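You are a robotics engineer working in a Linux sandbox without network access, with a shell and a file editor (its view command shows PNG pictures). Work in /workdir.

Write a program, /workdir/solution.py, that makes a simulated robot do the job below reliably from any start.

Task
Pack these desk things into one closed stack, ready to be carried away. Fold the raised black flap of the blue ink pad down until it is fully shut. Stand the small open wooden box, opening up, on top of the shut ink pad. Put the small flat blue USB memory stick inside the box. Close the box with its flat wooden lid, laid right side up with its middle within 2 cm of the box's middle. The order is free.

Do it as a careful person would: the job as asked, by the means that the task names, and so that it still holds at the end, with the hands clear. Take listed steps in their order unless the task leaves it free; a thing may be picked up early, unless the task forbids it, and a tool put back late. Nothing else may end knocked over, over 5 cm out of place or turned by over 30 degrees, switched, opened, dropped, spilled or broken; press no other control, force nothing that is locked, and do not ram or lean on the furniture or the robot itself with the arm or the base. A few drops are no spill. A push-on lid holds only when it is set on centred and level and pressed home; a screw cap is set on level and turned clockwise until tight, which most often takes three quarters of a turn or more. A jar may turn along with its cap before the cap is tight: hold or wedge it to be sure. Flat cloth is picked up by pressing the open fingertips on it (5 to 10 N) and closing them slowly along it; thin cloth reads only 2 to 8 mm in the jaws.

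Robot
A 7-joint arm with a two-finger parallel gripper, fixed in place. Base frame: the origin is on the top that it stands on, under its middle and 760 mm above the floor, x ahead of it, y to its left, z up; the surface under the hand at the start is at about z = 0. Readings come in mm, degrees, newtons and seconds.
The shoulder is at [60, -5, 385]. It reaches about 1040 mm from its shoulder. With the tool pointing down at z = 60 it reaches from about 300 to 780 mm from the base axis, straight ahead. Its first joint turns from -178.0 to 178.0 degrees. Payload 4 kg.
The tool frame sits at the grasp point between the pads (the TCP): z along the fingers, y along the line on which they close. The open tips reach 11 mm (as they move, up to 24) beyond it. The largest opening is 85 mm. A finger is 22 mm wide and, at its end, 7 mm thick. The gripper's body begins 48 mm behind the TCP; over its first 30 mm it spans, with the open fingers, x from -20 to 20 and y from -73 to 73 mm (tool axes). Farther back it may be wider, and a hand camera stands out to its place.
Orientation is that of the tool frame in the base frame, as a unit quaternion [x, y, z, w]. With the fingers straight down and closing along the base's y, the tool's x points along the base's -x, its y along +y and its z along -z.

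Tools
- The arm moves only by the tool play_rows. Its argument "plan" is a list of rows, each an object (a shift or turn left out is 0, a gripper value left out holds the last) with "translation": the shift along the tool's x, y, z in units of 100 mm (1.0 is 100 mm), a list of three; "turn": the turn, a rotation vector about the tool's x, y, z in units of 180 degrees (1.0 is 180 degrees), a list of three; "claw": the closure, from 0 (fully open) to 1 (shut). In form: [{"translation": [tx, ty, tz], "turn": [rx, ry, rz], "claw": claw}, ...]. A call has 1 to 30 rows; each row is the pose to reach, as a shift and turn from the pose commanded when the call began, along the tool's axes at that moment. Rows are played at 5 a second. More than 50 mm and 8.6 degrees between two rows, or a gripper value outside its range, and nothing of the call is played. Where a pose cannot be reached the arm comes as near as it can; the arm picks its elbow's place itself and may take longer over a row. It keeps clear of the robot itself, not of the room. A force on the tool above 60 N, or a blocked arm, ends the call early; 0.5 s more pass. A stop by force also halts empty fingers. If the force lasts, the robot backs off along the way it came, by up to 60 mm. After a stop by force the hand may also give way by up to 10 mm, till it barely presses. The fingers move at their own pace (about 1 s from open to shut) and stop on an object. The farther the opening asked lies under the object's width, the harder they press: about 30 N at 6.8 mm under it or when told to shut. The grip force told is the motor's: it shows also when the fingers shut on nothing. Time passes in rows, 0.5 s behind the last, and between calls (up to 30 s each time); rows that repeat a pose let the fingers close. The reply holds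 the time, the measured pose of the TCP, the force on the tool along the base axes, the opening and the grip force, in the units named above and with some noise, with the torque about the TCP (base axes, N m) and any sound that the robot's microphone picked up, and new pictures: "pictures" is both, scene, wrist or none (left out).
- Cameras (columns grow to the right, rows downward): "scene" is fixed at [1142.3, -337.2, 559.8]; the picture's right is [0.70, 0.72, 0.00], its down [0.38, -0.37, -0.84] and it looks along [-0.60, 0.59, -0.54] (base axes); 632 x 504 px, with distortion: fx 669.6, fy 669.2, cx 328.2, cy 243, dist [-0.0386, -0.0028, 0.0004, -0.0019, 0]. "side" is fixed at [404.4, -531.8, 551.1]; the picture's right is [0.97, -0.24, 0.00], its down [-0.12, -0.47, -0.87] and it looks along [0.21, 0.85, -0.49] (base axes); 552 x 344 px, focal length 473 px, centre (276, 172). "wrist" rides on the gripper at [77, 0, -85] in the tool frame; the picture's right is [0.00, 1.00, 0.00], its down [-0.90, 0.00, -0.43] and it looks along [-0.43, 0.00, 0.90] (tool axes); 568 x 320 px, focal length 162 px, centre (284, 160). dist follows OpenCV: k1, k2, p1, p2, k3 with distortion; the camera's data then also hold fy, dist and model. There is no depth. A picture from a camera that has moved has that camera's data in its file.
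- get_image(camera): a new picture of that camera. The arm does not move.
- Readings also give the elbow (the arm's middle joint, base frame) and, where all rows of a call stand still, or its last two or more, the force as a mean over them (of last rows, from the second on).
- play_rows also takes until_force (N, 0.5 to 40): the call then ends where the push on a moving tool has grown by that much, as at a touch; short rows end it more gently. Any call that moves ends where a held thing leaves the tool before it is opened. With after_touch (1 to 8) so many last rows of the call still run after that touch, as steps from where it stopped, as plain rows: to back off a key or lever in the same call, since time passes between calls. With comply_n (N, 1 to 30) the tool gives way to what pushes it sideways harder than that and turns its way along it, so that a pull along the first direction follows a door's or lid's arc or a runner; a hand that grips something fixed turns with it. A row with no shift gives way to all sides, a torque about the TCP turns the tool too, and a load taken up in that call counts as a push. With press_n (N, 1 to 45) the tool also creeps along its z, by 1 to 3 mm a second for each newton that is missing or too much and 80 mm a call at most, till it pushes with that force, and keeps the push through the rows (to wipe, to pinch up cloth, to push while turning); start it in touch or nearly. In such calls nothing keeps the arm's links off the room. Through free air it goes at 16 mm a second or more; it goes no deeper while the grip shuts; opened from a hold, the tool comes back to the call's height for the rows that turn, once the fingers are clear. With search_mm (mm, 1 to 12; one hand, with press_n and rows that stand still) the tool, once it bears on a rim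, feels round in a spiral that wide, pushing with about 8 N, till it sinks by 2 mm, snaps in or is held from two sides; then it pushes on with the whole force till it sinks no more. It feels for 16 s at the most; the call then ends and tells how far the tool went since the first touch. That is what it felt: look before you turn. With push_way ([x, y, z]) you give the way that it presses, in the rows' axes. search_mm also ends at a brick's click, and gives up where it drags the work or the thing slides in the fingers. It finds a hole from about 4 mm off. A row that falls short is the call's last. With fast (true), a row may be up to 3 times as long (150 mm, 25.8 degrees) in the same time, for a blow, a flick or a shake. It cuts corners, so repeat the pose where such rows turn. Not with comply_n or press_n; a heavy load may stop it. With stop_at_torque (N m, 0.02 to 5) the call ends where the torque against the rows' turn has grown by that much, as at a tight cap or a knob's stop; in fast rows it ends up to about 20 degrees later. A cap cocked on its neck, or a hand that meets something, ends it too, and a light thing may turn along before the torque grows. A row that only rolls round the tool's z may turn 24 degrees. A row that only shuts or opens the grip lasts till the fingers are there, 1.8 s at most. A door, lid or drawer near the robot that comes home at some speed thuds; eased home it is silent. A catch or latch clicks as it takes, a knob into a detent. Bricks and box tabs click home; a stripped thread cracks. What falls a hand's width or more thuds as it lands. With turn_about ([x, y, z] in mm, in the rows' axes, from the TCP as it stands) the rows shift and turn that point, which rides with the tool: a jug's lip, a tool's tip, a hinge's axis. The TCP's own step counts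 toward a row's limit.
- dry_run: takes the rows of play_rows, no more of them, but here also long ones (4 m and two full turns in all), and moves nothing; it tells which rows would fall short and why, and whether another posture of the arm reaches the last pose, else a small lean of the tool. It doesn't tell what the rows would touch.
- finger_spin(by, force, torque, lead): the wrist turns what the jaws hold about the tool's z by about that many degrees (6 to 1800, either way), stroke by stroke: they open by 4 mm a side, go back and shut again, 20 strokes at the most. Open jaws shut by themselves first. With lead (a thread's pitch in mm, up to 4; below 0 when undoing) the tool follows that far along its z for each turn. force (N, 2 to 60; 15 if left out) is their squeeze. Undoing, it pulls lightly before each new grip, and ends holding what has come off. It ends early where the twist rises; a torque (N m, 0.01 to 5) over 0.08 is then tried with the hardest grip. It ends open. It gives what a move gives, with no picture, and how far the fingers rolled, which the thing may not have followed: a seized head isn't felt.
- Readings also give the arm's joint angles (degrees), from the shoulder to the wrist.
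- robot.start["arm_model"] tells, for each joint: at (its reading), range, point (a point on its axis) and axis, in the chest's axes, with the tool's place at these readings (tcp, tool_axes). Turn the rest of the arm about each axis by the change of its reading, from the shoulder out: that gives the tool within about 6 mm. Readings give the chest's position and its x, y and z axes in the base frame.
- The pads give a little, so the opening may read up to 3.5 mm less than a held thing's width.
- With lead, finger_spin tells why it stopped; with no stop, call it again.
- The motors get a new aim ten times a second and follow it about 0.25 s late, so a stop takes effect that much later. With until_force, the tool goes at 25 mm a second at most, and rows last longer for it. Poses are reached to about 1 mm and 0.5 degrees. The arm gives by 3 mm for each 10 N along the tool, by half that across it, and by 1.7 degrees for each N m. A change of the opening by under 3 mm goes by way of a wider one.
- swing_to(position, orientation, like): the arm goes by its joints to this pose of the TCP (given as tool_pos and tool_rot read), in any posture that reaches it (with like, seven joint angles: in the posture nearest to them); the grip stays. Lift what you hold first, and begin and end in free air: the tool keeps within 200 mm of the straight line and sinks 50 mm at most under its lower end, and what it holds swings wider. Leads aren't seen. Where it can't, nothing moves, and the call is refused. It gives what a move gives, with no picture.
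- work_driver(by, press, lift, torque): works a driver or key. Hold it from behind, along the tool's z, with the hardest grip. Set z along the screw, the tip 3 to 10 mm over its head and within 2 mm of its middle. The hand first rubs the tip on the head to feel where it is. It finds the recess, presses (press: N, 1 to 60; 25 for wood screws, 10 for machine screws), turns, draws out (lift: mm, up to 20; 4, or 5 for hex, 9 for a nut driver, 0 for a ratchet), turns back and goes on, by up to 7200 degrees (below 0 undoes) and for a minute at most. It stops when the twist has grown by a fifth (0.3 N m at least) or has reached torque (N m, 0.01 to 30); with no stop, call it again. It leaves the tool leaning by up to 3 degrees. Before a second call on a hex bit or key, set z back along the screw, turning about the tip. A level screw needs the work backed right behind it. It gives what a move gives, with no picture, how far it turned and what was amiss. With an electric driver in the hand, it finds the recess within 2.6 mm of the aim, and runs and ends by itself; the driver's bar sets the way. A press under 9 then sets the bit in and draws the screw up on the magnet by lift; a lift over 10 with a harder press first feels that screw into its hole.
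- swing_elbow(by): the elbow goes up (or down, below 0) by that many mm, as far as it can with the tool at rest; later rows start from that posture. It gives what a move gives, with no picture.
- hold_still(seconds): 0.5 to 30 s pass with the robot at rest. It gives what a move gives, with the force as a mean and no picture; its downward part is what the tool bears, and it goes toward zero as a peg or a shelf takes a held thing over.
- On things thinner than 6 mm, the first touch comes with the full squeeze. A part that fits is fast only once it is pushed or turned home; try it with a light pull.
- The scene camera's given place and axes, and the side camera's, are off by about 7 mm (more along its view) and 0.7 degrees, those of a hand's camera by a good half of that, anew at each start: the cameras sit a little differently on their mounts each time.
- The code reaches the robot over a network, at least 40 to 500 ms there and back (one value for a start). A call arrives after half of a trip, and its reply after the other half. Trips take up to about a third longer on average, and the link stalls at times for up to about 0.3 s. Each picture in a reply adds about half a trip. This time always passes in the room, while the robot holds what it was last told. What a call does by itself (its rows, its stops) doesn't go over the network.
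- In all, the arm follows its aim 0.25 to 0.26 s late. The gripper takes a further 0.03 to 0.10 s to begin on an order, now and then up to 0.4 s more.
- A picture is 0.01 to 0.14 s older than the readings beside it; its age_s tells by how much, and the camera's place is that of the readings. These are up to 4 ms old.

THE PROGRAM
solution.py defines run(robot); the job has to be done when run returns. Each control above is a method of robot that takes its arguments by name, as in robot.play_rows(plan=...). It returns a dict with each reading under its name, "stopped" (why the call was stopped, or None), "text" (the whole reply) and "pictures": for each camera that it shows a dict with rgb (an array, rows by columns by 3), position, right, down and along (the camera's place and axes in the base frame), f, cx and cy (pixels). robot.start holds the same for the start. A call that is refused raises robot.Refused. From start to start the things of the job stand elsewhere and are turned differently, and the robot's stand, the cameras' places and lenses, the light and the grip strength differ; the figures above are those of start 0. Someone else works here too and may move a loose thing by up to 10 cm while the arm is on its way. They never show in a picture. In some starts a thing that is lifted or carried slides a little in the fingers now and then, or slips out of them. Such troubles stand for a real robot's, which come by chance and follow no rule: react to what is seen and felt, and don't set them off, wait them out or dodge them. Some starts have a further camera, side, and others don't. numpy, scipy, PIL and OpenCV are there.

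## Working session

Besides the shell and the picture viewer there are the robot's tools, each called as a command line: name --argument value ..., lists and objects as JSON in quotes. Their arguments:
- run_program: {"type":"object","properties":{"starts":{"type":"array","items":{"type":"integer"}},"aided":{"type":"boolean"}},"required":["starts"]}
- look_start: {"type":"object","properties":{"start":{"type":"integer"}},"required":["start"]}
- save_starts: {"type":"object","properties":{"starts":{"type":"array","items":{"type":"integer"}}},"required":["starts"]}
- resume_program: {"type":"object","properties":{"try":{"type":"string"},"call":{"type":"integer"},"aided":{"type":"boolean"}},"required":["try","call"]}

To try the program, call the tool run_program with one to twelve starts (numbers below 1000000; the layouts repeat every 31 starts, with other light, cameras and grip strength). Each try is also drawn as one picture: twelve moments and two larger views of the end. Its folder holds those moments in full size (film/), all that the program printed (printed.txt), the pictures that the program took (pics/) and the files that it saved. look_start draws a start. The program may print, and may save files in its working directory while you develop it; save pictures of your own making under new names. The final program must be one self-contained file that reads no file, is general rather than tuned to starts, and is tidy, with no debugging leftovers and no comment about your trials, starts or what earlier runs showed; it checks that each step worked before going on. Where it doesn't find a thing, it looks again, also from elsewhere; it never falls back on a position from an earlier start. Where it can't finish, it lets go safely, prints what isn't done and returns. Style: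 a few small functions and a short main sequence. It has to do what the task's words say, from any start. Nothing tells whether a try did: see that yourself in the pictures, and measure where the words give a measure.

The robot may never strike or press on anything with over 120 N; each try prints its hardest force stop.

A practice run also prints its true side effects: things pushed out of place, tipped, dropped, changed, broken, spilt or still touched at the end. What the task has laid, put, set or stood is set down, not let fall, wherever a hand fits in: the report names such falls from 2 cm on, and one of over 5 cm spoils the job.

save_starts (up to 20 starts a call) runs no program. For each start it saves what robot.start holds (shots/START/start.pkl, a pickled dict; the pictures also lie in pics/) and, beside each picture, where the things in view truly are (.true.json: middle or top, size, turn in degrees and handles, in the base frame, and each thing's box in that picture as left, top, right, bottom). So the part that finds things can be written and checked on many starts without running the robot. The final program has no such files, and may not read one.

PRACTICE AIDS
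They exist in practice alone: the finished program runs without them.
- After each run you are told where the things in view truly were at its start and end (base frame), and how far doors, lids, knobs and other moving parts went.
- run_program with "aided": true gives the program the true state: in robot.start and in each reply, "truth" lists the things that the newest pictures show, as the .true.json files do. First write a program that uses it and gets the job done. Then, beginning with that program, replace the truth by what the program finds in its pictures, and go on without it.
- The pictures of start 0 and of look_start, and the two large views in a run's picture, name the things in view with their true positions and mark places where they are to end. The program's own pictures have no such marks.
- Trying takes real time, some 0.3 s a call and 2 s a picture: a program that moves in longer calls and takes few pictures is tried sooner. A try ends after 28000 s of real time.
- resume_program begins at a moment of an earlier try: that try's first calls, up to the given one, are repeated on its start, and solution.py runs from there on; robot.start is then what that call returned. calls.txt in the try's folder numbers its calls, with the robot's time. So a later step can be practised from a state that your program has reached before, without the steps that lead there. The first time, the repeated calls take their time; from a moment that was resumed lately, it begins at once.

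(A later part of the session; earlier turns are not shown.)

View /tmp/m.png

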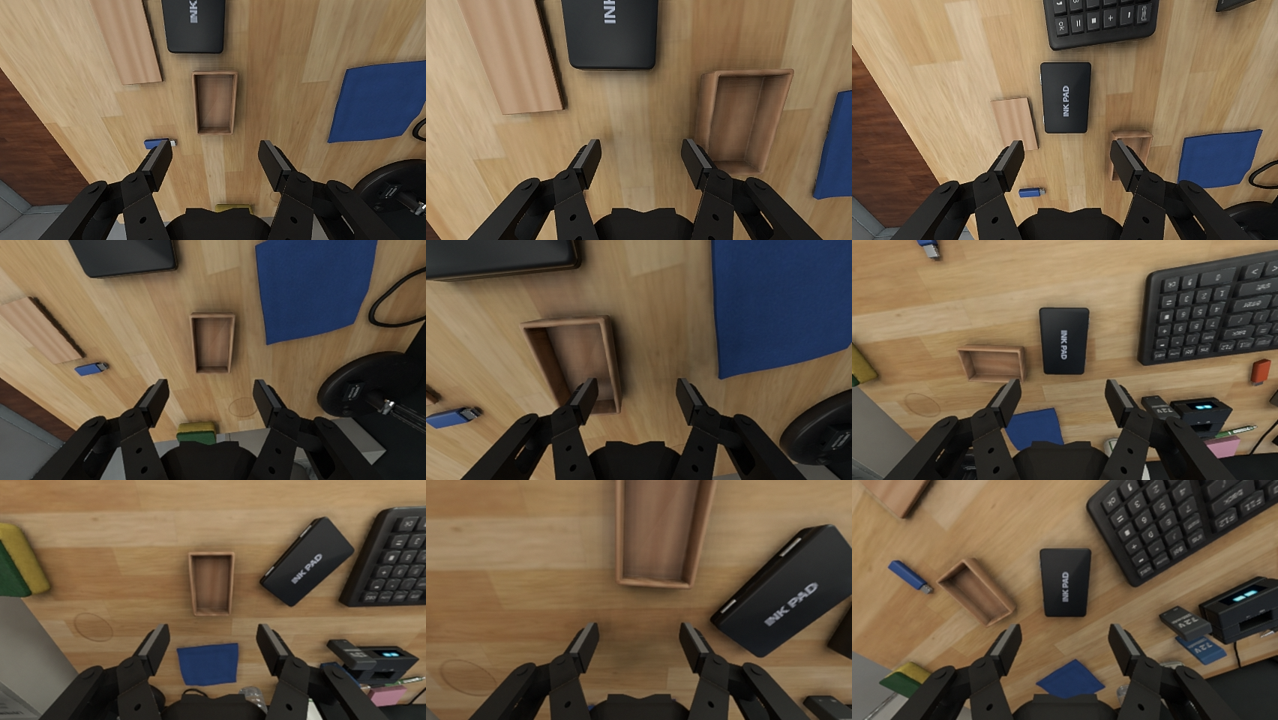

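run_program --starts '[232,233,234,235,236,237,238,239,240,243,246,248]'

```text
start 232: the program ran to its end; ended at 315 s after 214 calls; force stops 0; side effects: none; picture: runs/034_start232/film.png
truly, at the start (base frame, mm): ink pad lid middle [518.0, 237.0, 41.0], turned to 110.1 degrees (shut 0.0, open 180.0); wooden card box middle [706.0, 260.0, 12.0], turned 168.0 degrees; ink pad middle [477.0, 273.0, 7.0], turned -131.0 degrees; blue memory stick middle [620.0, 92.0, 5.0], turned 0.0 degrees; wooden lid middle [344.0, 77.0, 4.0], turned 0.0 degrees
truly, at the end (base frame, mm): ink pad lid middle [477.0, 273.0, 14.0], turned to -0.0 degrees (shut 0.0, open 180.0); wooden card box middle [479.0, 273.0, 28.0], turned -131.0 degrees; ink pad middle [477.0, 273.0, 7.0], turned -131.0 degrees; blue memory stick middle [482.0, 275.0, 25.0], turned -43.0 degrees; wooden lid middle [479.0, 273.0, 41.0], turned 50.0 degrees; battery pack middle [310.0, 400.0, 28.0], turned 0.0 degrees; microfibre cloth middle [577.0, 469.0, 3.0]; spray bottle trigger middle [405.0, 537.0, 180.0], turned to -0.0 degrees (shut 0.0, open 20.0); battery pack middle [300.0, 470.0, 28.0], turned 10.0 degrees; spray bottle middle [375.0, 545.0, 112.0], turned 165.0 degrees; water bottle middle [470.0, 580.0, 107.0], turned 0.0 degrees; lid middle [470.0, 580.0, 210.0], turned 0.0 degrees; battery charger middle [220.0, 450.0, 17.0], turned 0.0 degrees; keyboard middle [130.0, 235.0, 13.0], turned 1.0 degrees; orange memory stick middle [120.0, 358.0, 5.0], turned 20.0 degrees; sponge middle [860.0, 225.0, 16.0]
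truly, parts that move: ink pad lid turns from 0 (shut) to 180 (open) degrees: 110.1 at the start, -0 to 110.1 on the way, -0 at the end; spray bottle trigger turns from 0 (shut) to 20 (open) degrees: -0 at the start, -0 to -0 on the way, -0 at the end; desk lamp switch slides from 0 (shut) to 2 (open) mm: -0 at the start, -0 to -0 on the way, -0 at the end
Trying again: the memory stick is not where it was
The stack is packed.

start 233: the program ran to its end; ended at 293 s after 184 calls; force stops 0; side effects: none; picture: runs/034_start233/film.png
truly, at the start (base frame, mm): ink pad lid middle [538.0, 177.0, 41.0], turned to 110.1 degrees (shut 0.0, open 180.0); wooden card box middle [607.0, 301.0, 12.0], turned -80.0 degrees; ink pad middle [524.0, 124.0, 7.0], turned -15.0 degrees; blue memory stick middle [620.0, 92.0, 5.0], turned 0.0 degrees; wooden lid middle [422.0, 28.0, 4.0], turned 0.0 degrees; spray bottle trigger middle [405.0, 537.0, 180.0], turned to -0.0 degrees (shut 0.0, open 20.0); battery pack middle [310.0, 400.0, 28.0], turned 0.0 degrees; lid middle [470.0, 580.0, 210.0], turned 0.0 degrees; microfibre cloth middle [577.0, 469.0, 3.0]; spray bottle middle [375.0, 545.0, 112.0], turned 165.0 degrees
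truly, at the end (base frame, mm): ink pad lid middle [524.0, 123.0, 14.0], turned to -0.0 degrees (shut 0.0, open 180.0); wooden card box middle [523.0, 125.0, 28.0], turned 165.0 degrees; ink pad middle [524.0, 123.0, 7.0], turned -15.0 degrees; blue memory stick middle [528.0, 122.0, 25.0], turned -106.0 degrees; wooden lid middle [524.0, 125.0, 41.0], turned -16.0 degrees; battery pack middle [310.0, 400.0, 28.0], turned 0.0 degrees; microfibre cloth middle [577.0, 469.0, 3.0]; sponge middle [860.0, 225.0, 16.0]; battery pack middle [300.0, 470.0, 28.0], turned 10.0 degrees; keyboard middle [130.0, 235.0, 13.0], turned 1.0 degrees; spray bottle trigger middle [405.0, 537.0, 180.0], turned to -0.0 degrees (shut 0.0, open 20.0); spray bottle middle [375.0, 545.0, 112.0], turned 165.0 degrees
truly, parts that move: ink pad lid turns from 0 (shut) to 180 (open) degrees: 110.1 at the start, 0 to 110.1 on the way, -0 at the end; spray bottle trigger turns from 0 (shut) to 20 (open) degrees: -0 at the start, -0 to -0 on the way, -0 at the end
The stack is packed.

start 234: the program ran to its end; ended at 341 s after 208 calls; force stops 0; side effects: none; picture: runs/034_start234/film.png
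truly, at the start (base frame, mm): ink pad lid middle [410.0, 254.0, 41.0], turned to 110.1 degrees (shut 0.0, open 180.0); wooden card box middle [615.0, 291.0, 12.0], turned 32.0 degrees; ink pad middle [454.0, 286.0, 7.0], turned 126.0 degrees; blue memory stick middle [620.0, 92.0, 5.0], turned 0.0 degrees; wooden lid middle [412.0, 57.0, 4.0], turned 0.0 degrees
truly, at the end (base frame, mm): ink pad lid middle [455.0, 287.0, 14.0], turned to -0.0 degrees (shut 0.0, open 180.0); wooden card box middle [455.0, 288.0, 28.0], turned 126.0 degrees; ink pad middle [455.0, 287.0, 7.0], turned 126.0 degrees; blue memory stick middle [453.0, 293.0, 25.0], turned 35.0 degrees; wooden lid middle [456.0, 286.0, 43.0], turned -54.0 degrees; battery pack middle [310.0, 400.0, 28.0], turned 0.0 degrees; microfibre cloth middle [577.0, 469.0, 3.0]; spray bottle trigger middle [405.0, 537.0, 180.0], turned to -0.0 degrees (shut 0.0, open 20.0); battery pack middle [300.0, 470.0, 28.0], turned 10.0 degrees; spray bottle middle [375.0, 545.0, 112.0], turned 165.0 degrees; water bottle middle [470.0, 580.0, 107.0], turned 0.0 degrees; lid middle [470.0, 580.0, 210.0], turned 0.0 degrees; battery charger middle [220.0, 450.0, 17.0], turned 0.0 degrees; keyboard middle [130.0, 235.0, 13.0], turned 1.0 degrees; desk mains cord middle [617.0, 637.0, 13.0]; sponge middle [860.0, 225.0, 16.0]
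truly, parts that move: ink pad lid turns from 0 (shut) to 180 (open) degrees: 110.1 at the start, -0 to 110.1 on the way, -0 at the end; spray bottle trigger turns from 0 (shut) to 20 (open) degrees: -0 at the start, -0 to -0 on the way, -0 at the end; backup key slides from 0 (shut) to 2 (open) mm: -0 at the start, -0 to -0 on the way, -0 at the end
The stack is packed.

start 235: the program ran to its end; ended at 340 s after 213 calls; force stops 0; side effects: none; picture: runs/034_start235/film.png
truly, at the start (base frame, mm): ink pad lid middle [531.0, 328.0, 1.0], turned to 110.1 degrees (shut 0.0, open 180.0); wooden card box middle [493.0, 202.0, -28.0], turned -159.0 degrees; ink pad middle [578.0, 357.0, -33.0], turned 121.0 degrees; blue memory stick middle [480.0, 358.0, -35.0], turned 180.0 degrees; wooden lid middle [655.0, 478.0, -36.0], turned 180.0 degrees; sponge middle [240.0, 225.0, -24.0]
truly, at the end (base frame, mm): ink pad lid middle [579.0, 357.0, -26.0], turned to -0.0 degrees (shut 0.0, open 180.0); wooden card box middle [578.0, 357.0, -12.0], turned -59.0 degrees; ink pad middle [579.0, 357.0, -33.0], turned 121.0 degrees; blue memory stick middle [580.0, 353.0, -15.0], turned -149.0 degrees; wooden lid middle [577.0, 357.0, 1.0], turned -58.0 degrees; battery pack middle [790.0, 50.0, -12.0], turned 180.0 degrees; sponge middle [240.0, 225.0, -24.0]; microfibre cloth middle [523.0, -19.0, -37.0]; keyboard middle [970.0, 215.0, -27.0], turned -179.0 degrees; battery pack middle [800.0, -20.0, -12.0], turned -170.0 degrees; spray bottle trigger middle [695.0, -87.0, 140.0], turned to -0.0 degrees (shut 0.0, open 20.0)
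truly, parts that move: ink pad lid turns from 0 (shut) to 180 (open) degrees: 110.1 at the start, -0 to 110.1 on the way, -0 at the end; spray bottle trigger turns from 0 (shut) to 20 (open) degrees: -0 at the start, -0 to -0 on the way, -0 at the end; desk lamp switch slides from 0 (shut) to 2 (open) mm: -0 at the start, -0 to -0 on the way, -0 at the end
Trying again: the memory stick is not where it was
The stack is packed.

start 236: the program ran to its end; ended at 281 s after 212 calls; force stops 0; side effects: none; picture: runs/034_start236/film.png
truly, at the start (base frame, mm): ink pad lid middle [592.0, 185.0, 41.0], turned to 110.1 degrees (shut 0.0, open 180.0); wooden card box middle [736.0, 237.0, 12.0], turned -102.0 degrees; ink pad middle [542.0, 163.0, 7.0], turned -66.0 degrees; blue memory stick middle [620.0, 92.0, 5.0], turned 0.0 degrees; wooden lid middle [438.0, 24.0, 4.0], turned 0.0 degrees; spray bottle trigger middle [405.0, 537.0, 180.0], turned to -0.0 degrees (shut 0.0, open 20.0); lid middle [470.0, 580.0, 210.0], turned 0.0 degrees; spray bottle middle [375.0, 545.0, 112.0], turned 165.0 degrees; battery pack middle [300.0, 470.0, 28.0], turned 10.0 degrees; battery pack middle [310.0, 400.0, 28.0], turned 0.0 degrees; battery charger middle [220.0, 450.0, 17.0], turned 0.0 degrees; water bottle middle [470.0, 580.0, 107.0], turned 0.0 degrees; pen middle [115.0, 535.0, 5.0], turned 17.0 degrees; orange memory stick middle [120.0, 358.0, 5.0], turned 20.0 degrees; battery charger lead middle [221.0, 610.0, -17.0]; backup key middle [26.0, 418.0, 30.0], slid to -0.0 (shut 0.0, open 2.0)
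truly, at the end (base frame, mm): ink pad lid middle [542.0, 163.0, 14.0], turned to -0.0 degrees (shut 0.0, open 180.0); wooden card box middle [544.0, 164.0, 28.0], turned 113.0 degrees; ink pad middle [542.0, 163.0, 7.0], turned -66.0 degrees; blue memory stick middle [547.0, 162.0, 25.0], turned -156.0 degrees; wooden lid middle [543.0, 165.0, 41.0], turned -67.0 degrees; microfibre cloth middle [577.0, 469.0, 3.0]; battery pack middle [310.0, 400.0, 28.0], turned 0.0 degrees; sponge middle [860.0, 225.0, 16.0]; spray bottle trigger middle [405.0, 537.0, 180.0], turned to -0.0 degrees (shut 0.0, open 20.0); battery pack middle [300.0, 470.0, 28.0], turned 10.0 degrees; spray bottle middle [375.0, 545.0, 112.0], turned 165.0 degrees; water bottle middle [470.0, 580.0, 107.0], turned 0.0 degrees; lid middle [470.0, 580.0, 210.0], turned 0.0 degrees; keyboard middle [130.0, 235.0, 13.0], turned 1.0 degrees; battery charger middle [220.0, 450.0, 17.0], turned 0.0 degrees; cordless desk lamp middle [790.0, 501.0, 228.0], turned 0.0 degrees
truly, parts that move: ink pad lid turns from 0 (shut) to 180 (open) degrees: 110.1 at the start, -0 to 110.1 on the way, -0 at the end; spray bottle trigger turns from 0 (shut) to 20 (open) degrees: -0 at the start, -0 to -0 on the way, -0 at the end; backup key slides from 0 (shut) to 2 (open) mm: -0 at the start, -0 to -0 on the way, -0 at the end; desk lamp switch slides from 0 (shut) to 2 (open) mm: -0 at the start, -0 to -0 on the way, -0 at the end
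The stack is packed.

start 237: the program ran to its end; ended at 251 s after 188 calls; force stops 0; side effects: none; picture: runs/034_start237/film.png
truly, at the start (base frame, mm): ink pad lid middle [626.0, 189.0, 1.0], turned to 110.1 degrees (shut 0.0, open 180.0); wooden card box middle [539.0, 166.0, -28.0], turned -131.0 degrees; ink pad middle [677.0, 210.0, -33.0], turned 112.0 degrees; blue memory stick middle [480.0, 308.0, -35.0], turned 180.0 degrees; wooden lid middle [782.0, 348.0, -36.0], turned 180.0 degrees; lid middle [630.0, -180.0, 170.0], turned 180.0 degrees; spray bottle trigger middle [695.0, -137.0, 140.0], turned to -0.0 degrees (shut 0.0, open 20.0); microfibre cloth middle [523.0, -69.0, -37.0]; water bottle middle [630.0, -180.0, 67.0], turned 180.0 degrees; spray bottle middle [725.0, -145.0, 72.0], turned -15.0 degrees; desk mains plug middle [520.0, -288.0, 130.0], turned 180.0 degrees; cordless desk lamp middle [310.0, -101.0, 188.0], turned 180.0 degrees; battery pack middle [790.0, 0.0, -12.0], turned 180.0 degrees; battery pack middle [800.0, -70.0, -12.0], turned -170.0 degrees; desk mains cord middle [483.0, -237.0, -27.0]; sponge middle [240.0, 175.0, -24.0]
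truly, at the end (base frame, mm): ink pad lid middle [677.0, 210.0, -26.0], turned to -0.0 degrees (shut 0.0, open 180.0); wooden card box middle [675.0, 208.0, -12.0], turned 112.0 degrees; ink pad middle [677.0, 210.0, -33.0], turned 112.0 degrees; blue memory stick middle [673.0, 212.0, -15.0], turned 21.0 degrees; wooden lid middle [674.0, 208.0, 1.0], turned 112.0 degrees; battery pack middle [790.0, 0.0, -12.0], turned 180.0 degrees; keyboard middle [970.0, 165.0, -27.0], turned -179.0 degrees; battery pack middle [800.0, -70.0, -12.0], turned -170.0 degrees; microfibre cloth middle [523.0, -69.0, -37.0]; spray bottle trigger middle [695.0, -137.0, 140.0], turned to -0.0 degrees (shut 0.0, open 20.0); battery charger middle [880.0, -50.0, -23.0], turned 180.0 degrees; spray bottle middle [725.0, -145.0, 72.0], turned -15.0 degrees; orange memory stick middle [980.0, 41.0, -35.0], turned -160.0 degrees; lid middle [630.0, -180.0, 170.0], turned 180.0 degrees; water bottle middle [630.0, -180.0, 67.0], turned 180.0 degrees
truly, parts that move: ink pad lid turns from 0 (shut) to 180 (open) degrees: 110.1 at the start, -0 to 110.1 on the way, -0 at the end; spray bottle trigger turns from 0 (shut) to 20 (open) degrees: -0 at the start, -0 to -0 on the way, -0 at the end
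The stack is packed.

start 238: the program ran to its end; ended at 282 s after 186 calls; force stops 0; side effects: none; picture: runs/034_start238/film.png
truly, at the start (base frame, mm): ink pad lid middle [600.0, 152.0, 1.0], turned to 110.1 degrees (shut 0.0, open 180.0); wooden card box middle [506.0, 135.0, -28.0], turned 157.0 degrees; ink pad middle [640.0, 114.0, -33.0], turned 47.0 degrees; blue memory stick middle [480.0, 308.0, -35.0], turned -180.0 degrees; wooden lid middle [785.0, 314.0, -36.0], turned -180.0 degrees; sponge middle [240.0, 175.0, -24.0]; microfibre cloth middle [523.0, -69.0, -37.0]; spray bottle trigger middle [695.0, -137.0, 140.0], turned to -0.0 degrees (shut 0.0, open 20.0); lid middle [630.0, -180.0, 170.0], turned 180.0 degrees; cordless desk lamp middle [310.0, -101.0, 188.0], turned 180.0 degrees
truly, at the end (base frame, mm): ink pad lid middle [640.0, 114.0, -26.0], turned to -0.0 degrees (shut 0.0, open 180.0); wooden card box middle [641.0, 114.0, -12.0], turned -132.0 degrees; ink pad middle [640.0, 114.0, -33.0], turned 47.0 degrees; blue memory stick middle [641.0, 111.0, -15.0], turned 139.0 degrees; wooden lid middle [642.0, 115.0, 1.0], turned -132.0 degrees; battery pack middle [790.0, 0.0, -12.0], turned -180.0 degrees; microfibre cloth middle [523.0, -69.0, -37.0]; spray bottle trigger middle [695.0, -137.0, 140.0], turned to -0.0 degrees (shut 0.0, open 20.0); battery pack middle [800.0, -70.0, -12.0], turned -170.0 degrees; spray bottle middle [725.0, -145.0, 72.0], turned -15.0 degrees; lid middle [630.0, -180.0, 170.0], turned 180.0 degrees; water bottle middle [630.0, -180.0, 67.0], turned -180.0 degrees; battery charger middle [880.0, -50.0, -23.0], turned 180.0 degrees; keyboard middle [970.0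, 165.0, -27.0], turned -179.0 degrees; orange memory stick middle [980.0, 42.0, -35.0], turned -160.0 degrees; desk mains cord middle [483.0, -237.0, -27.0]
truly, parts that move: ink pad lid turns from 0 (shut) to 180 (open) degrees: 110.1 at the start, -0 to 110.1 on the way, -0 at the end; spray bottle trigger turns from 0 (shut) to 20 (open) degrees: -0 at the start, -0 to -0 on the way, -0 at the end; desk lamp switch slides from 0 (shut) to 2 (open) mm: -0 at the start, -0 to -0 on the way, -0 at the end; backup key slides from 0 (shut) to 2 (open) mm: -0 at the start, -0 to -0 on the way, -0 at the end
The stack is packed.

start 239: the program ran to its end; ended at 282 s after 214 calls; force stops 0; side effects: none; picture: runs/034_start239/film.png
truly, at the start (base frame, mm): ink pad lid middle [584.0, 266.0, 1.0], turned to 110.1 degrees (shut 0.0, open 180.0); wooden card box middle [359.0, 150.0, -28.0], turned -87.0 degrees; ink pad middle [635.0, 285.0, -33.0], turned 111.0 degrees; blue memory stick middle [480.0, 308.0, -35.0], turned 180.0 degrees; wooden lid middle [659.0, 404.0, -36.0], turned 180.0 degrees; lid middle [630.0, -180.0, 170.0], turned 180.0 degrees; cordless desk lamp middle [310.0, -101.0, 188.0], turned 180.0 degrees; microfibre cloth middle [523.0, -69.0, -37.0]; spray bottle trigger middle [695.0, -137.0, 140.0], turned to -0.0 degrees (shut 0.0, open 20.0); desk mains plug middle [520.0, -288.0, 130.0], turned 180.0 degrees; water bottle middle [630.0, -180.0, 67.0], turned 180.0 degrees; desk mains cord middle [483.0, -237.0, -27.0]; desk lamp switch middle [263.0, -173.0, -18.0], slid to -0.0 (shut 0.0, open 2.0); spray bottle middle [725.0, -145.0, 72.0], turned -15.0 degrees; sponge middle [240.0, 175.0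, -24.0]; battery pack middle [790.0, 0.0, -12.0], turned 180.0 degrees
truly, at the end (base frame, mm): ink pad lid middle [636.0, 285.0, -26.0], turned to -0.0 degrees (shut 0.0, open 180.0); wooden card box middle [633.0, 283.0, -12.0], turned 111.0 degrees; ink pad middle [636.0, 285.0, -33.0], turned 111.0 degrees; blue memory stick middle [634.0, 277.0, -15.0], turned -160.0 degrees; wooden lid middle [633.0, 282.0, 1.0], turned -69.0 degrees; battery pack middle [790.0, 0.0, -12.0], turned 180.0 degrees; keyboard middle [970.0, 165.0, -27.0], turned -179.0 degrees; microfibre cloth middle [523.0, -69.0, -37.0]; battery pack middle [800.0, -70.0, -12.0], turned -170.0 degrees; spray bottle trigger middle [695.0, -137.0, 140.0], turned to -0.0 degrees (shut 0.0, open 20.0); battery charger middle [880.0, -50.0, -23.0], turned 180.0 degrees; orange memory stick middle [980.0, 41.0, -35.0], turned -160.0 degrees; spray bottle middle [725.0, -145.0, 72.0], turned -15.0 degrees; sponge middle [240.0, 175.0, -24.0]
truly, parts that move: ink pad lid turns from 0 (shut) to 180 (open) degrees: 110.1 at the start, -0 to 110.1 on the way, -0 at the end; spray bottle trigger turns from 0 (shut) to 20 (open) degrees: -0 at the start, -0 to -0 on the way, -0 at the end; desk lamp switch slides from 0 (shut) to 2 (open) mm: -0 at the start, -0 to -0 on the way, -0 at the end
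Trying again: the box is not where it was
The stack is packed.

start 240: the program ran to its end; ended at 226 s after 175 calls; force stops 0; side effects: none; picture: runs/034_start240/film.png
truly, at the start (base frame, mm): ink pad lid middle [649.0, 219.0, 1.0], turned to 110.1 degrees (shut 0.0, open 180.0); wooden card box middle [392.0, 203.0, -28.0], turned -163.0 degrees; ink pad middle [654.0, 274.0, -33.0], turned 175.0 degrees; blue memory stick middle [480.0, 358.0, -35.0], turned 180.0 degrees; wooden lid middle [716.0, 437.0, -36.0], turned 180.0 degrees; lid middle [630.0, -130.0, 170.0], turned 180.0 degrees; spray bottle trigger middle [695.0, -87.0, 140.0], turned to -0.0 degrees (shut 0.0, open 20.0); water bottle middle [630.0, -130.0, 67.0], turned 180.0 degrees; desk mains plug middle [520.0, -238.0, 130.0], turned 180.0 degrees; microfibre cloth middle [523.0, -19.0, -37.0]; spray bottle middle [725.0, -95.0, 72.0], turned -15.0 degrees; cordless desk lamp middle [310.0, -51.0, 188.0], turned 180.0 degrees; desk mains cord middle [483.0, -187.0, -27.0]; battery pack middle [790.0, 50.0, -12.0], turned 180.0 degrees; battery pack middle [800.0, -20.0, -12.0], turned -170.0 degrees; desk lamp switch middle [263.0, -123.0, -18.0], slid to -0.0 (shut 0.0, open 2.0)
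truly, at the end (base frame, mm): ink pad lid middle [654.0, 274.0, -26.0], turned to -0.0 degrees (shut 0.0, open 180.0); wooden card box middle [654.0, 272.0, -12.0], turned 175.0 degrees; ink pad middle [654.0, 274.0, -33.0], turned 175.0 degrees; blue memory stick middle [648.0, 273.0, -15.0], turned 83.0 degrees; wooden lid middle [655.0, 272.0, 1.0], turned 174.0 degrees; battery pack middle [790.0, 50.0, -12.0], turned 180.0 degrees; microfibre cloth middle [523.0, -19.0, -37.0]; battery pack middle [800.0, -20.0, -12.0], turned -170.0 degrees; spray bottle trigger middle [695.0, -87.0, 140.0], turned to -0.0 degrees (shut 0.0, open 20.0); keyboard middle [970.0, 215.0, -27.0], turned -179.0 degrees; spray bottle middle [725.0, -95.0, 72.0], turned -15.0 degrees; battery charger middle [880.0, 0.0, -23.0], turned 180.0 degrees; water bottle middle [630.0, -130.0, 67.0], turned 180.0 degrees; lid middle [630.0, -130.0, 170.0], turned 180.0 degrees; sponge middle [240.0, 225.0, -24.0]; orange memory stick middle [980.0, 91.0, -35.0], turned -160.0 degrees
truly, parts that move: ink pad lid turns from 0 (shut) to 180 (open) degrees: 110.1 at the start, -0 to 110.1 on the way, -0 at the end; spray bottle trigger turns from 0 (shut) to 20 (open) degrees: -0 at the start, -0 to -0 on the way, -0 at the end; desk lamp switch slides from 0 (shut) to 2 (open) mm: -0 at the start, -0 to -0 on the way, -0 at the end
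The stack is packed.

start 243: the program ran to its end; ended at 253 s after 179 calls; force stops 0; side effects: none; picture: runs/034_start243/film.png
truly, at the start (base frame, mm): ink pad lid middle [276.0, 526.0, 41.0], turned to 110.1 degrees (shut 0.0, open 180.0); wooden card box middle [337.0, 696.0, 12.0], turned 129.0 degrees; ink pad middle [230.0, 555.0, 7.0], turned -123.0 degrees; blue memory stick middle [445.0, 574.0, 5.0], turned 45.0 degrees; wooden lid middle [474.0, 492.0, 4.0], turned 45.0 degrees
truly, at the end (base frame, mm): ink pad lid middle [230.0, 555.0, 14.0], turned to -0.0 degrees (shut 0.0, open 180.0); wooden card box middle [231.0, 554.0, 28.0], turned 58.0 degrees; ink pad middle [230.0, 555.0, 7.0], turned -123.0 degrees; blue memory stick middle [233.0, 557.0, 25.0], turned -31.0 degrees; wooden lid middle [231.0, 554.0, 41.0], turned 58.0 degrees; battery pack middle [7.0, 573.0, 28.0], turned 45.0 degrees; battery pack middle [-49.0, 615.0, 28.0], turned 55.0 degrees; spray bottle trigger middle [-23.0, 737.0, 180.0], turned to -0.0 degrees (shut 0.0, open 20.0); microfibre cloth middle [148.0, 810.0, 3.0]; spray bottle middle [-49.0, 721.0, 112.0], turned -150.0 degrees; battery charger middle [-92.0, 544.0, 17.0], turned 45.0 degrees; keyboard middle [-3.0, 329.0, 13.0], turned 46.0 degrees; lid middle [-7.0, 813.0, 210.0], turned 45.0 degrees; water bottle middle [-7.0, 813.0, 107.0], turned 45.0 degrees; orange memory stick middle [-98.0, 409.0, 5.0], turned 65.0 degrees; sponge middle [520.0, 838.0, 16.0]
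truly, parts that move: ink pad lid turns from 0 (shut) to 180 (open) degrees: 110.1 at the start, -0 to 110.1 on the way, -0 at the end; spray bottle trigger turns from 0 (shut) to 20 (open) degrees: -0 at the start, -0 to -0 on the way, -0 at the end
The stack is packed.

start 246: the program ran to its end; ended at 263 s after 182 calls; force stops 0; side effects: none; picture: runs/034_start246/film.png
truly, at the start (base frame, mm): ink pad lid middle [383.0, 145.0, 41.0], turned to 110.1 degrees (shut 0.0, open 180.0); wooden card box middle [440.0, 300.0, 12.0], turned 0.0 degrees; ink pad middle [382.0, 200.0, 7.0], turned -178.0 degrees; blue memory stick middle [420.0, 92.0, 5.0], turned 0.0 degrees; wooden lid middle [408.0, -17.0, 4.0], turned 0.0 degrees; sponge middle [660.0, 225.0, 16.0]; cordless desk lamp middle [590.0, 501.0, 228.0], turned 0.0 degrees; microfibre cloth middle [377.0, 469.0, 3.0]; lid middle [270.0, 580.0, 210.0], turned 0.0 degrees
truly, at the end (base frame, mm): ink pad lid middle [382.0, 200.0, 14.0], turned to -0.0 degrees (shut 0.0, open 180.0); wooden card box middle [383.0, 202.0, 28.0], turned 2.0 degrees; ink pad middle [382.0, 200.0, 7.0], turned -178.0 degrees; blue memory stick middle [378.0, 202.0, 25.0], turned 94.0 degrees; wooden lid middle [383.0, 202.0, 41.0], turned 3.0 degrees; sponge middle [660.0, 225.0, 16.0]; microfibre cloth middle [377.0, 469.0, 3.0]; battery pack middle [110.0, 400.0, 28.0], turned 0.0 degrees; spray bottle trigger middle [205.0, 537.0, 180.0], turned to -0.0 degrees (shut 0.0, open 20.0); lid middle [270.0, 580.0, 210.0], turned 0.0 degrees; water bottle middle [270.0, 580.0, 107.0], turned 0.0 degrees; cordless desk lamp middle [590.0, 501.0, 228.0], turned 0.0 degrees; battery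 pack middle [100.0, 470.0, 28.0], turned 10.0 degrees; spray bottle middle [175.0, 545.0, 112.0], turned 165.0 degrees
truly, parts that move: ink pad lid turns from 0 (shut) to 180 (open) degrees: 110.1 at the start, -0 to 110.1 on the way, -0 at the end; spray bottle trigger turns from 0 (shut) to 20 (open) degrees: -0 at the start, -0 to -0 on the way, -0 at the end; desk lamp switch slides from 0 (shut) to 2 (open) mm: -0 at the start, -0 to -0 on the way, -0 at the end
The stack is packed.

start 248: the program ran to its end; ended at 303 s after 231 calls; force stops 0; side effects: none; picture: runs/034_start248/film.png
truly, at the start (base frame, mm): ink pad lid middle [646.0, 166.0, 41.0], turned to 110.1 degrees (shut 0.0, open 180.0); wooden card box middle [865.0, 193.0, 12.0], turned 145.0 degrees; ink pad middle [700.0, 173.0, 7.0], turned 97.0 degrees; blue memory stick middle [770.0, 42.0, 5.0], turned 0.0 degrees; wooden lid middle [587.0, 75.0, 4.0], turned 0.0 degrees; spray bottle trigger middle [555.0, 487.0, 180.0], turned to -0.0 degrees (shut 0.0, open 20.0); battery pack middle [460.0, 350.0, 28.0], turned 0.0 degrees; lid middle [620.0, 530.0, 210.0], turned 0.0 degrees; spray bottle middle [525.0, 495.0, 112.0], turned 165.0 degrees; battery pack middle [450.0, 420.0, 28.0], turned 10.0 degrees; battery charger middle [370.0, 400.0, 17.0], turned 0.0 degrees; orange memory stick middle [270.0, 308.0, 5.0], turned 20.0 degrees; water bottle middle [620.0, 530.0, 107.0], turned 0.0 degrees; keyboard middle [280.0, 185.0, 13.0], turned 1.0 degrees; backup key middle [176.0, 368.0, 30.0], slid to -0.0 (shut 0.0, open 2.0); pen middle [265.0, 485.0, 5.0], turned 17.0 degrees
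truly, at the end (base frame, mm): ink pad lid middle [701.0, 173.0, 14.0], turned to -0.0 degrees (shut 0.0, open 180.0); wooden card box middle [698.0, 173.0, 28.0], turned 96.0 degrees; ink pad middle [701.0, 173.0, 7.0], turned 97.0 degrees; blue memory stick middle [697.0, 177.0, 25.0], turned 5.0 degrees; wooden lid middle [697.0, 172.0, 41.0], turned 95.0 degrees; microfibre cloth middle [727.0, 419.0, 3.0]; battery pack middle [460.0, 350.0, 28.0], turned 0.0 degrees; sponge middle [1010.0, 175.0, 16.0]; spray bottle trigger middle [555.0, 487.0, 180.0], turned to -0.0 degrees (shut 0.0, open 20.0); battery pack middle [450.0, 420.0, 28.0], turned 10.0 degrees; lid middle [620.0, 530.0, 210.0], turned 0.0 degrees; water bottle middle [620.0, 530.0, 107.0], turned 0.0 degrees; spray bottle middle [525.0, 495.0, 112.0], turned 165.0 degrees; cordless desk lamp middle [940.0, 451.0, 228.0], turned 0.0 degrees; battery charger middle [370.0, 400.0, 17.0], turned 0.0 degrees; keyboard middle [280.0, 185.0, 13.0], turned 1.0 degrees
truly, parts that move: ink pad lid turns from 0 (shut) to 180 (open) degrees: 110.1 at the start, -0 to 110.1 on the way, -0 at the end; spray bottle trigger turns from 0 (shut) to 20 (open) degrees: -0 at the start, -0 to -0 on the way, -0 at the end; backup key slides from 0 (shut) to 2 (open) mm: -0 at the start, -0 to -0 on the way, -0 at the end
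Trying again: the lid is not where it was
The stack is packed.
```

View /workdir/runs/034_start234/film.png

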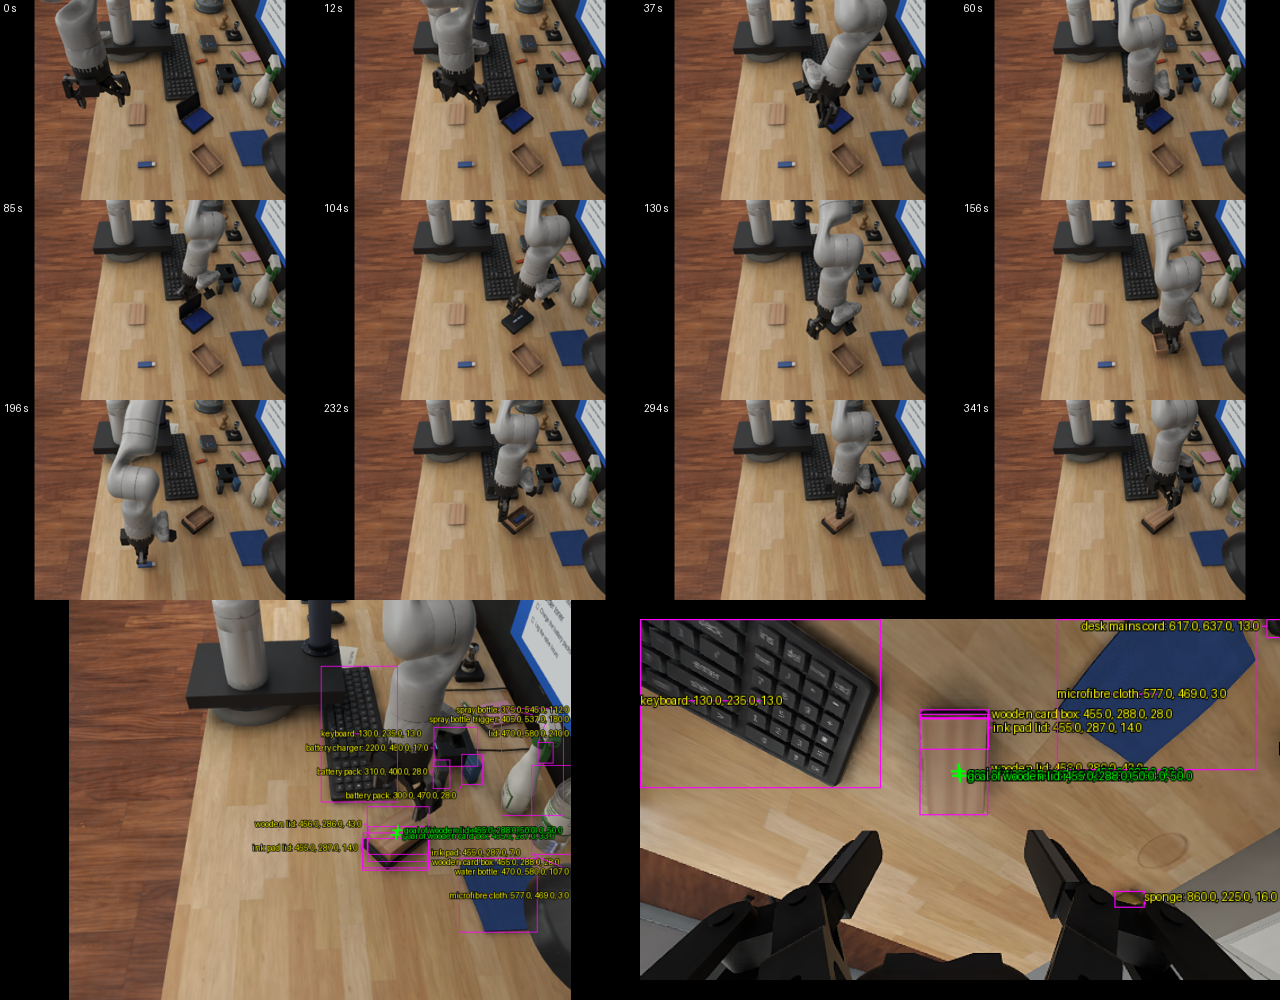

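```bash
cd /workdir; cmp solution.py runs/034_start234/solution.py && cmp solution.py runs/033_start222/solution.py && echo "final = tested"; grep -nE "open\(|pickle|truth|json|imread|np\.load" solution.py; awk 'length>120' solution.py | wc -l; grep -H "Trying" runs/03[34]_start*/printed.txt | sed 's/.*start//'
```

```text
final = tested
0
223/printed.txt:Trying again: the lid is not where it was
226/printed.txt:Trying again: the thing slipped out of the fingers
229/printed.txt:Trying again: the box is not where it was
247/printed.txt:Trying again: the box is not where it was
249/printed.txt:Trying again: the box is not where it was
232/printed.txt:Trying again: the memory stick is not where it was
235/printed.txt:Trying again: the memory stick is not where it was
239/printed.txt:Trying again: the box is not where it was
248/printed.txt:Trying again: the lid is not where it was
```

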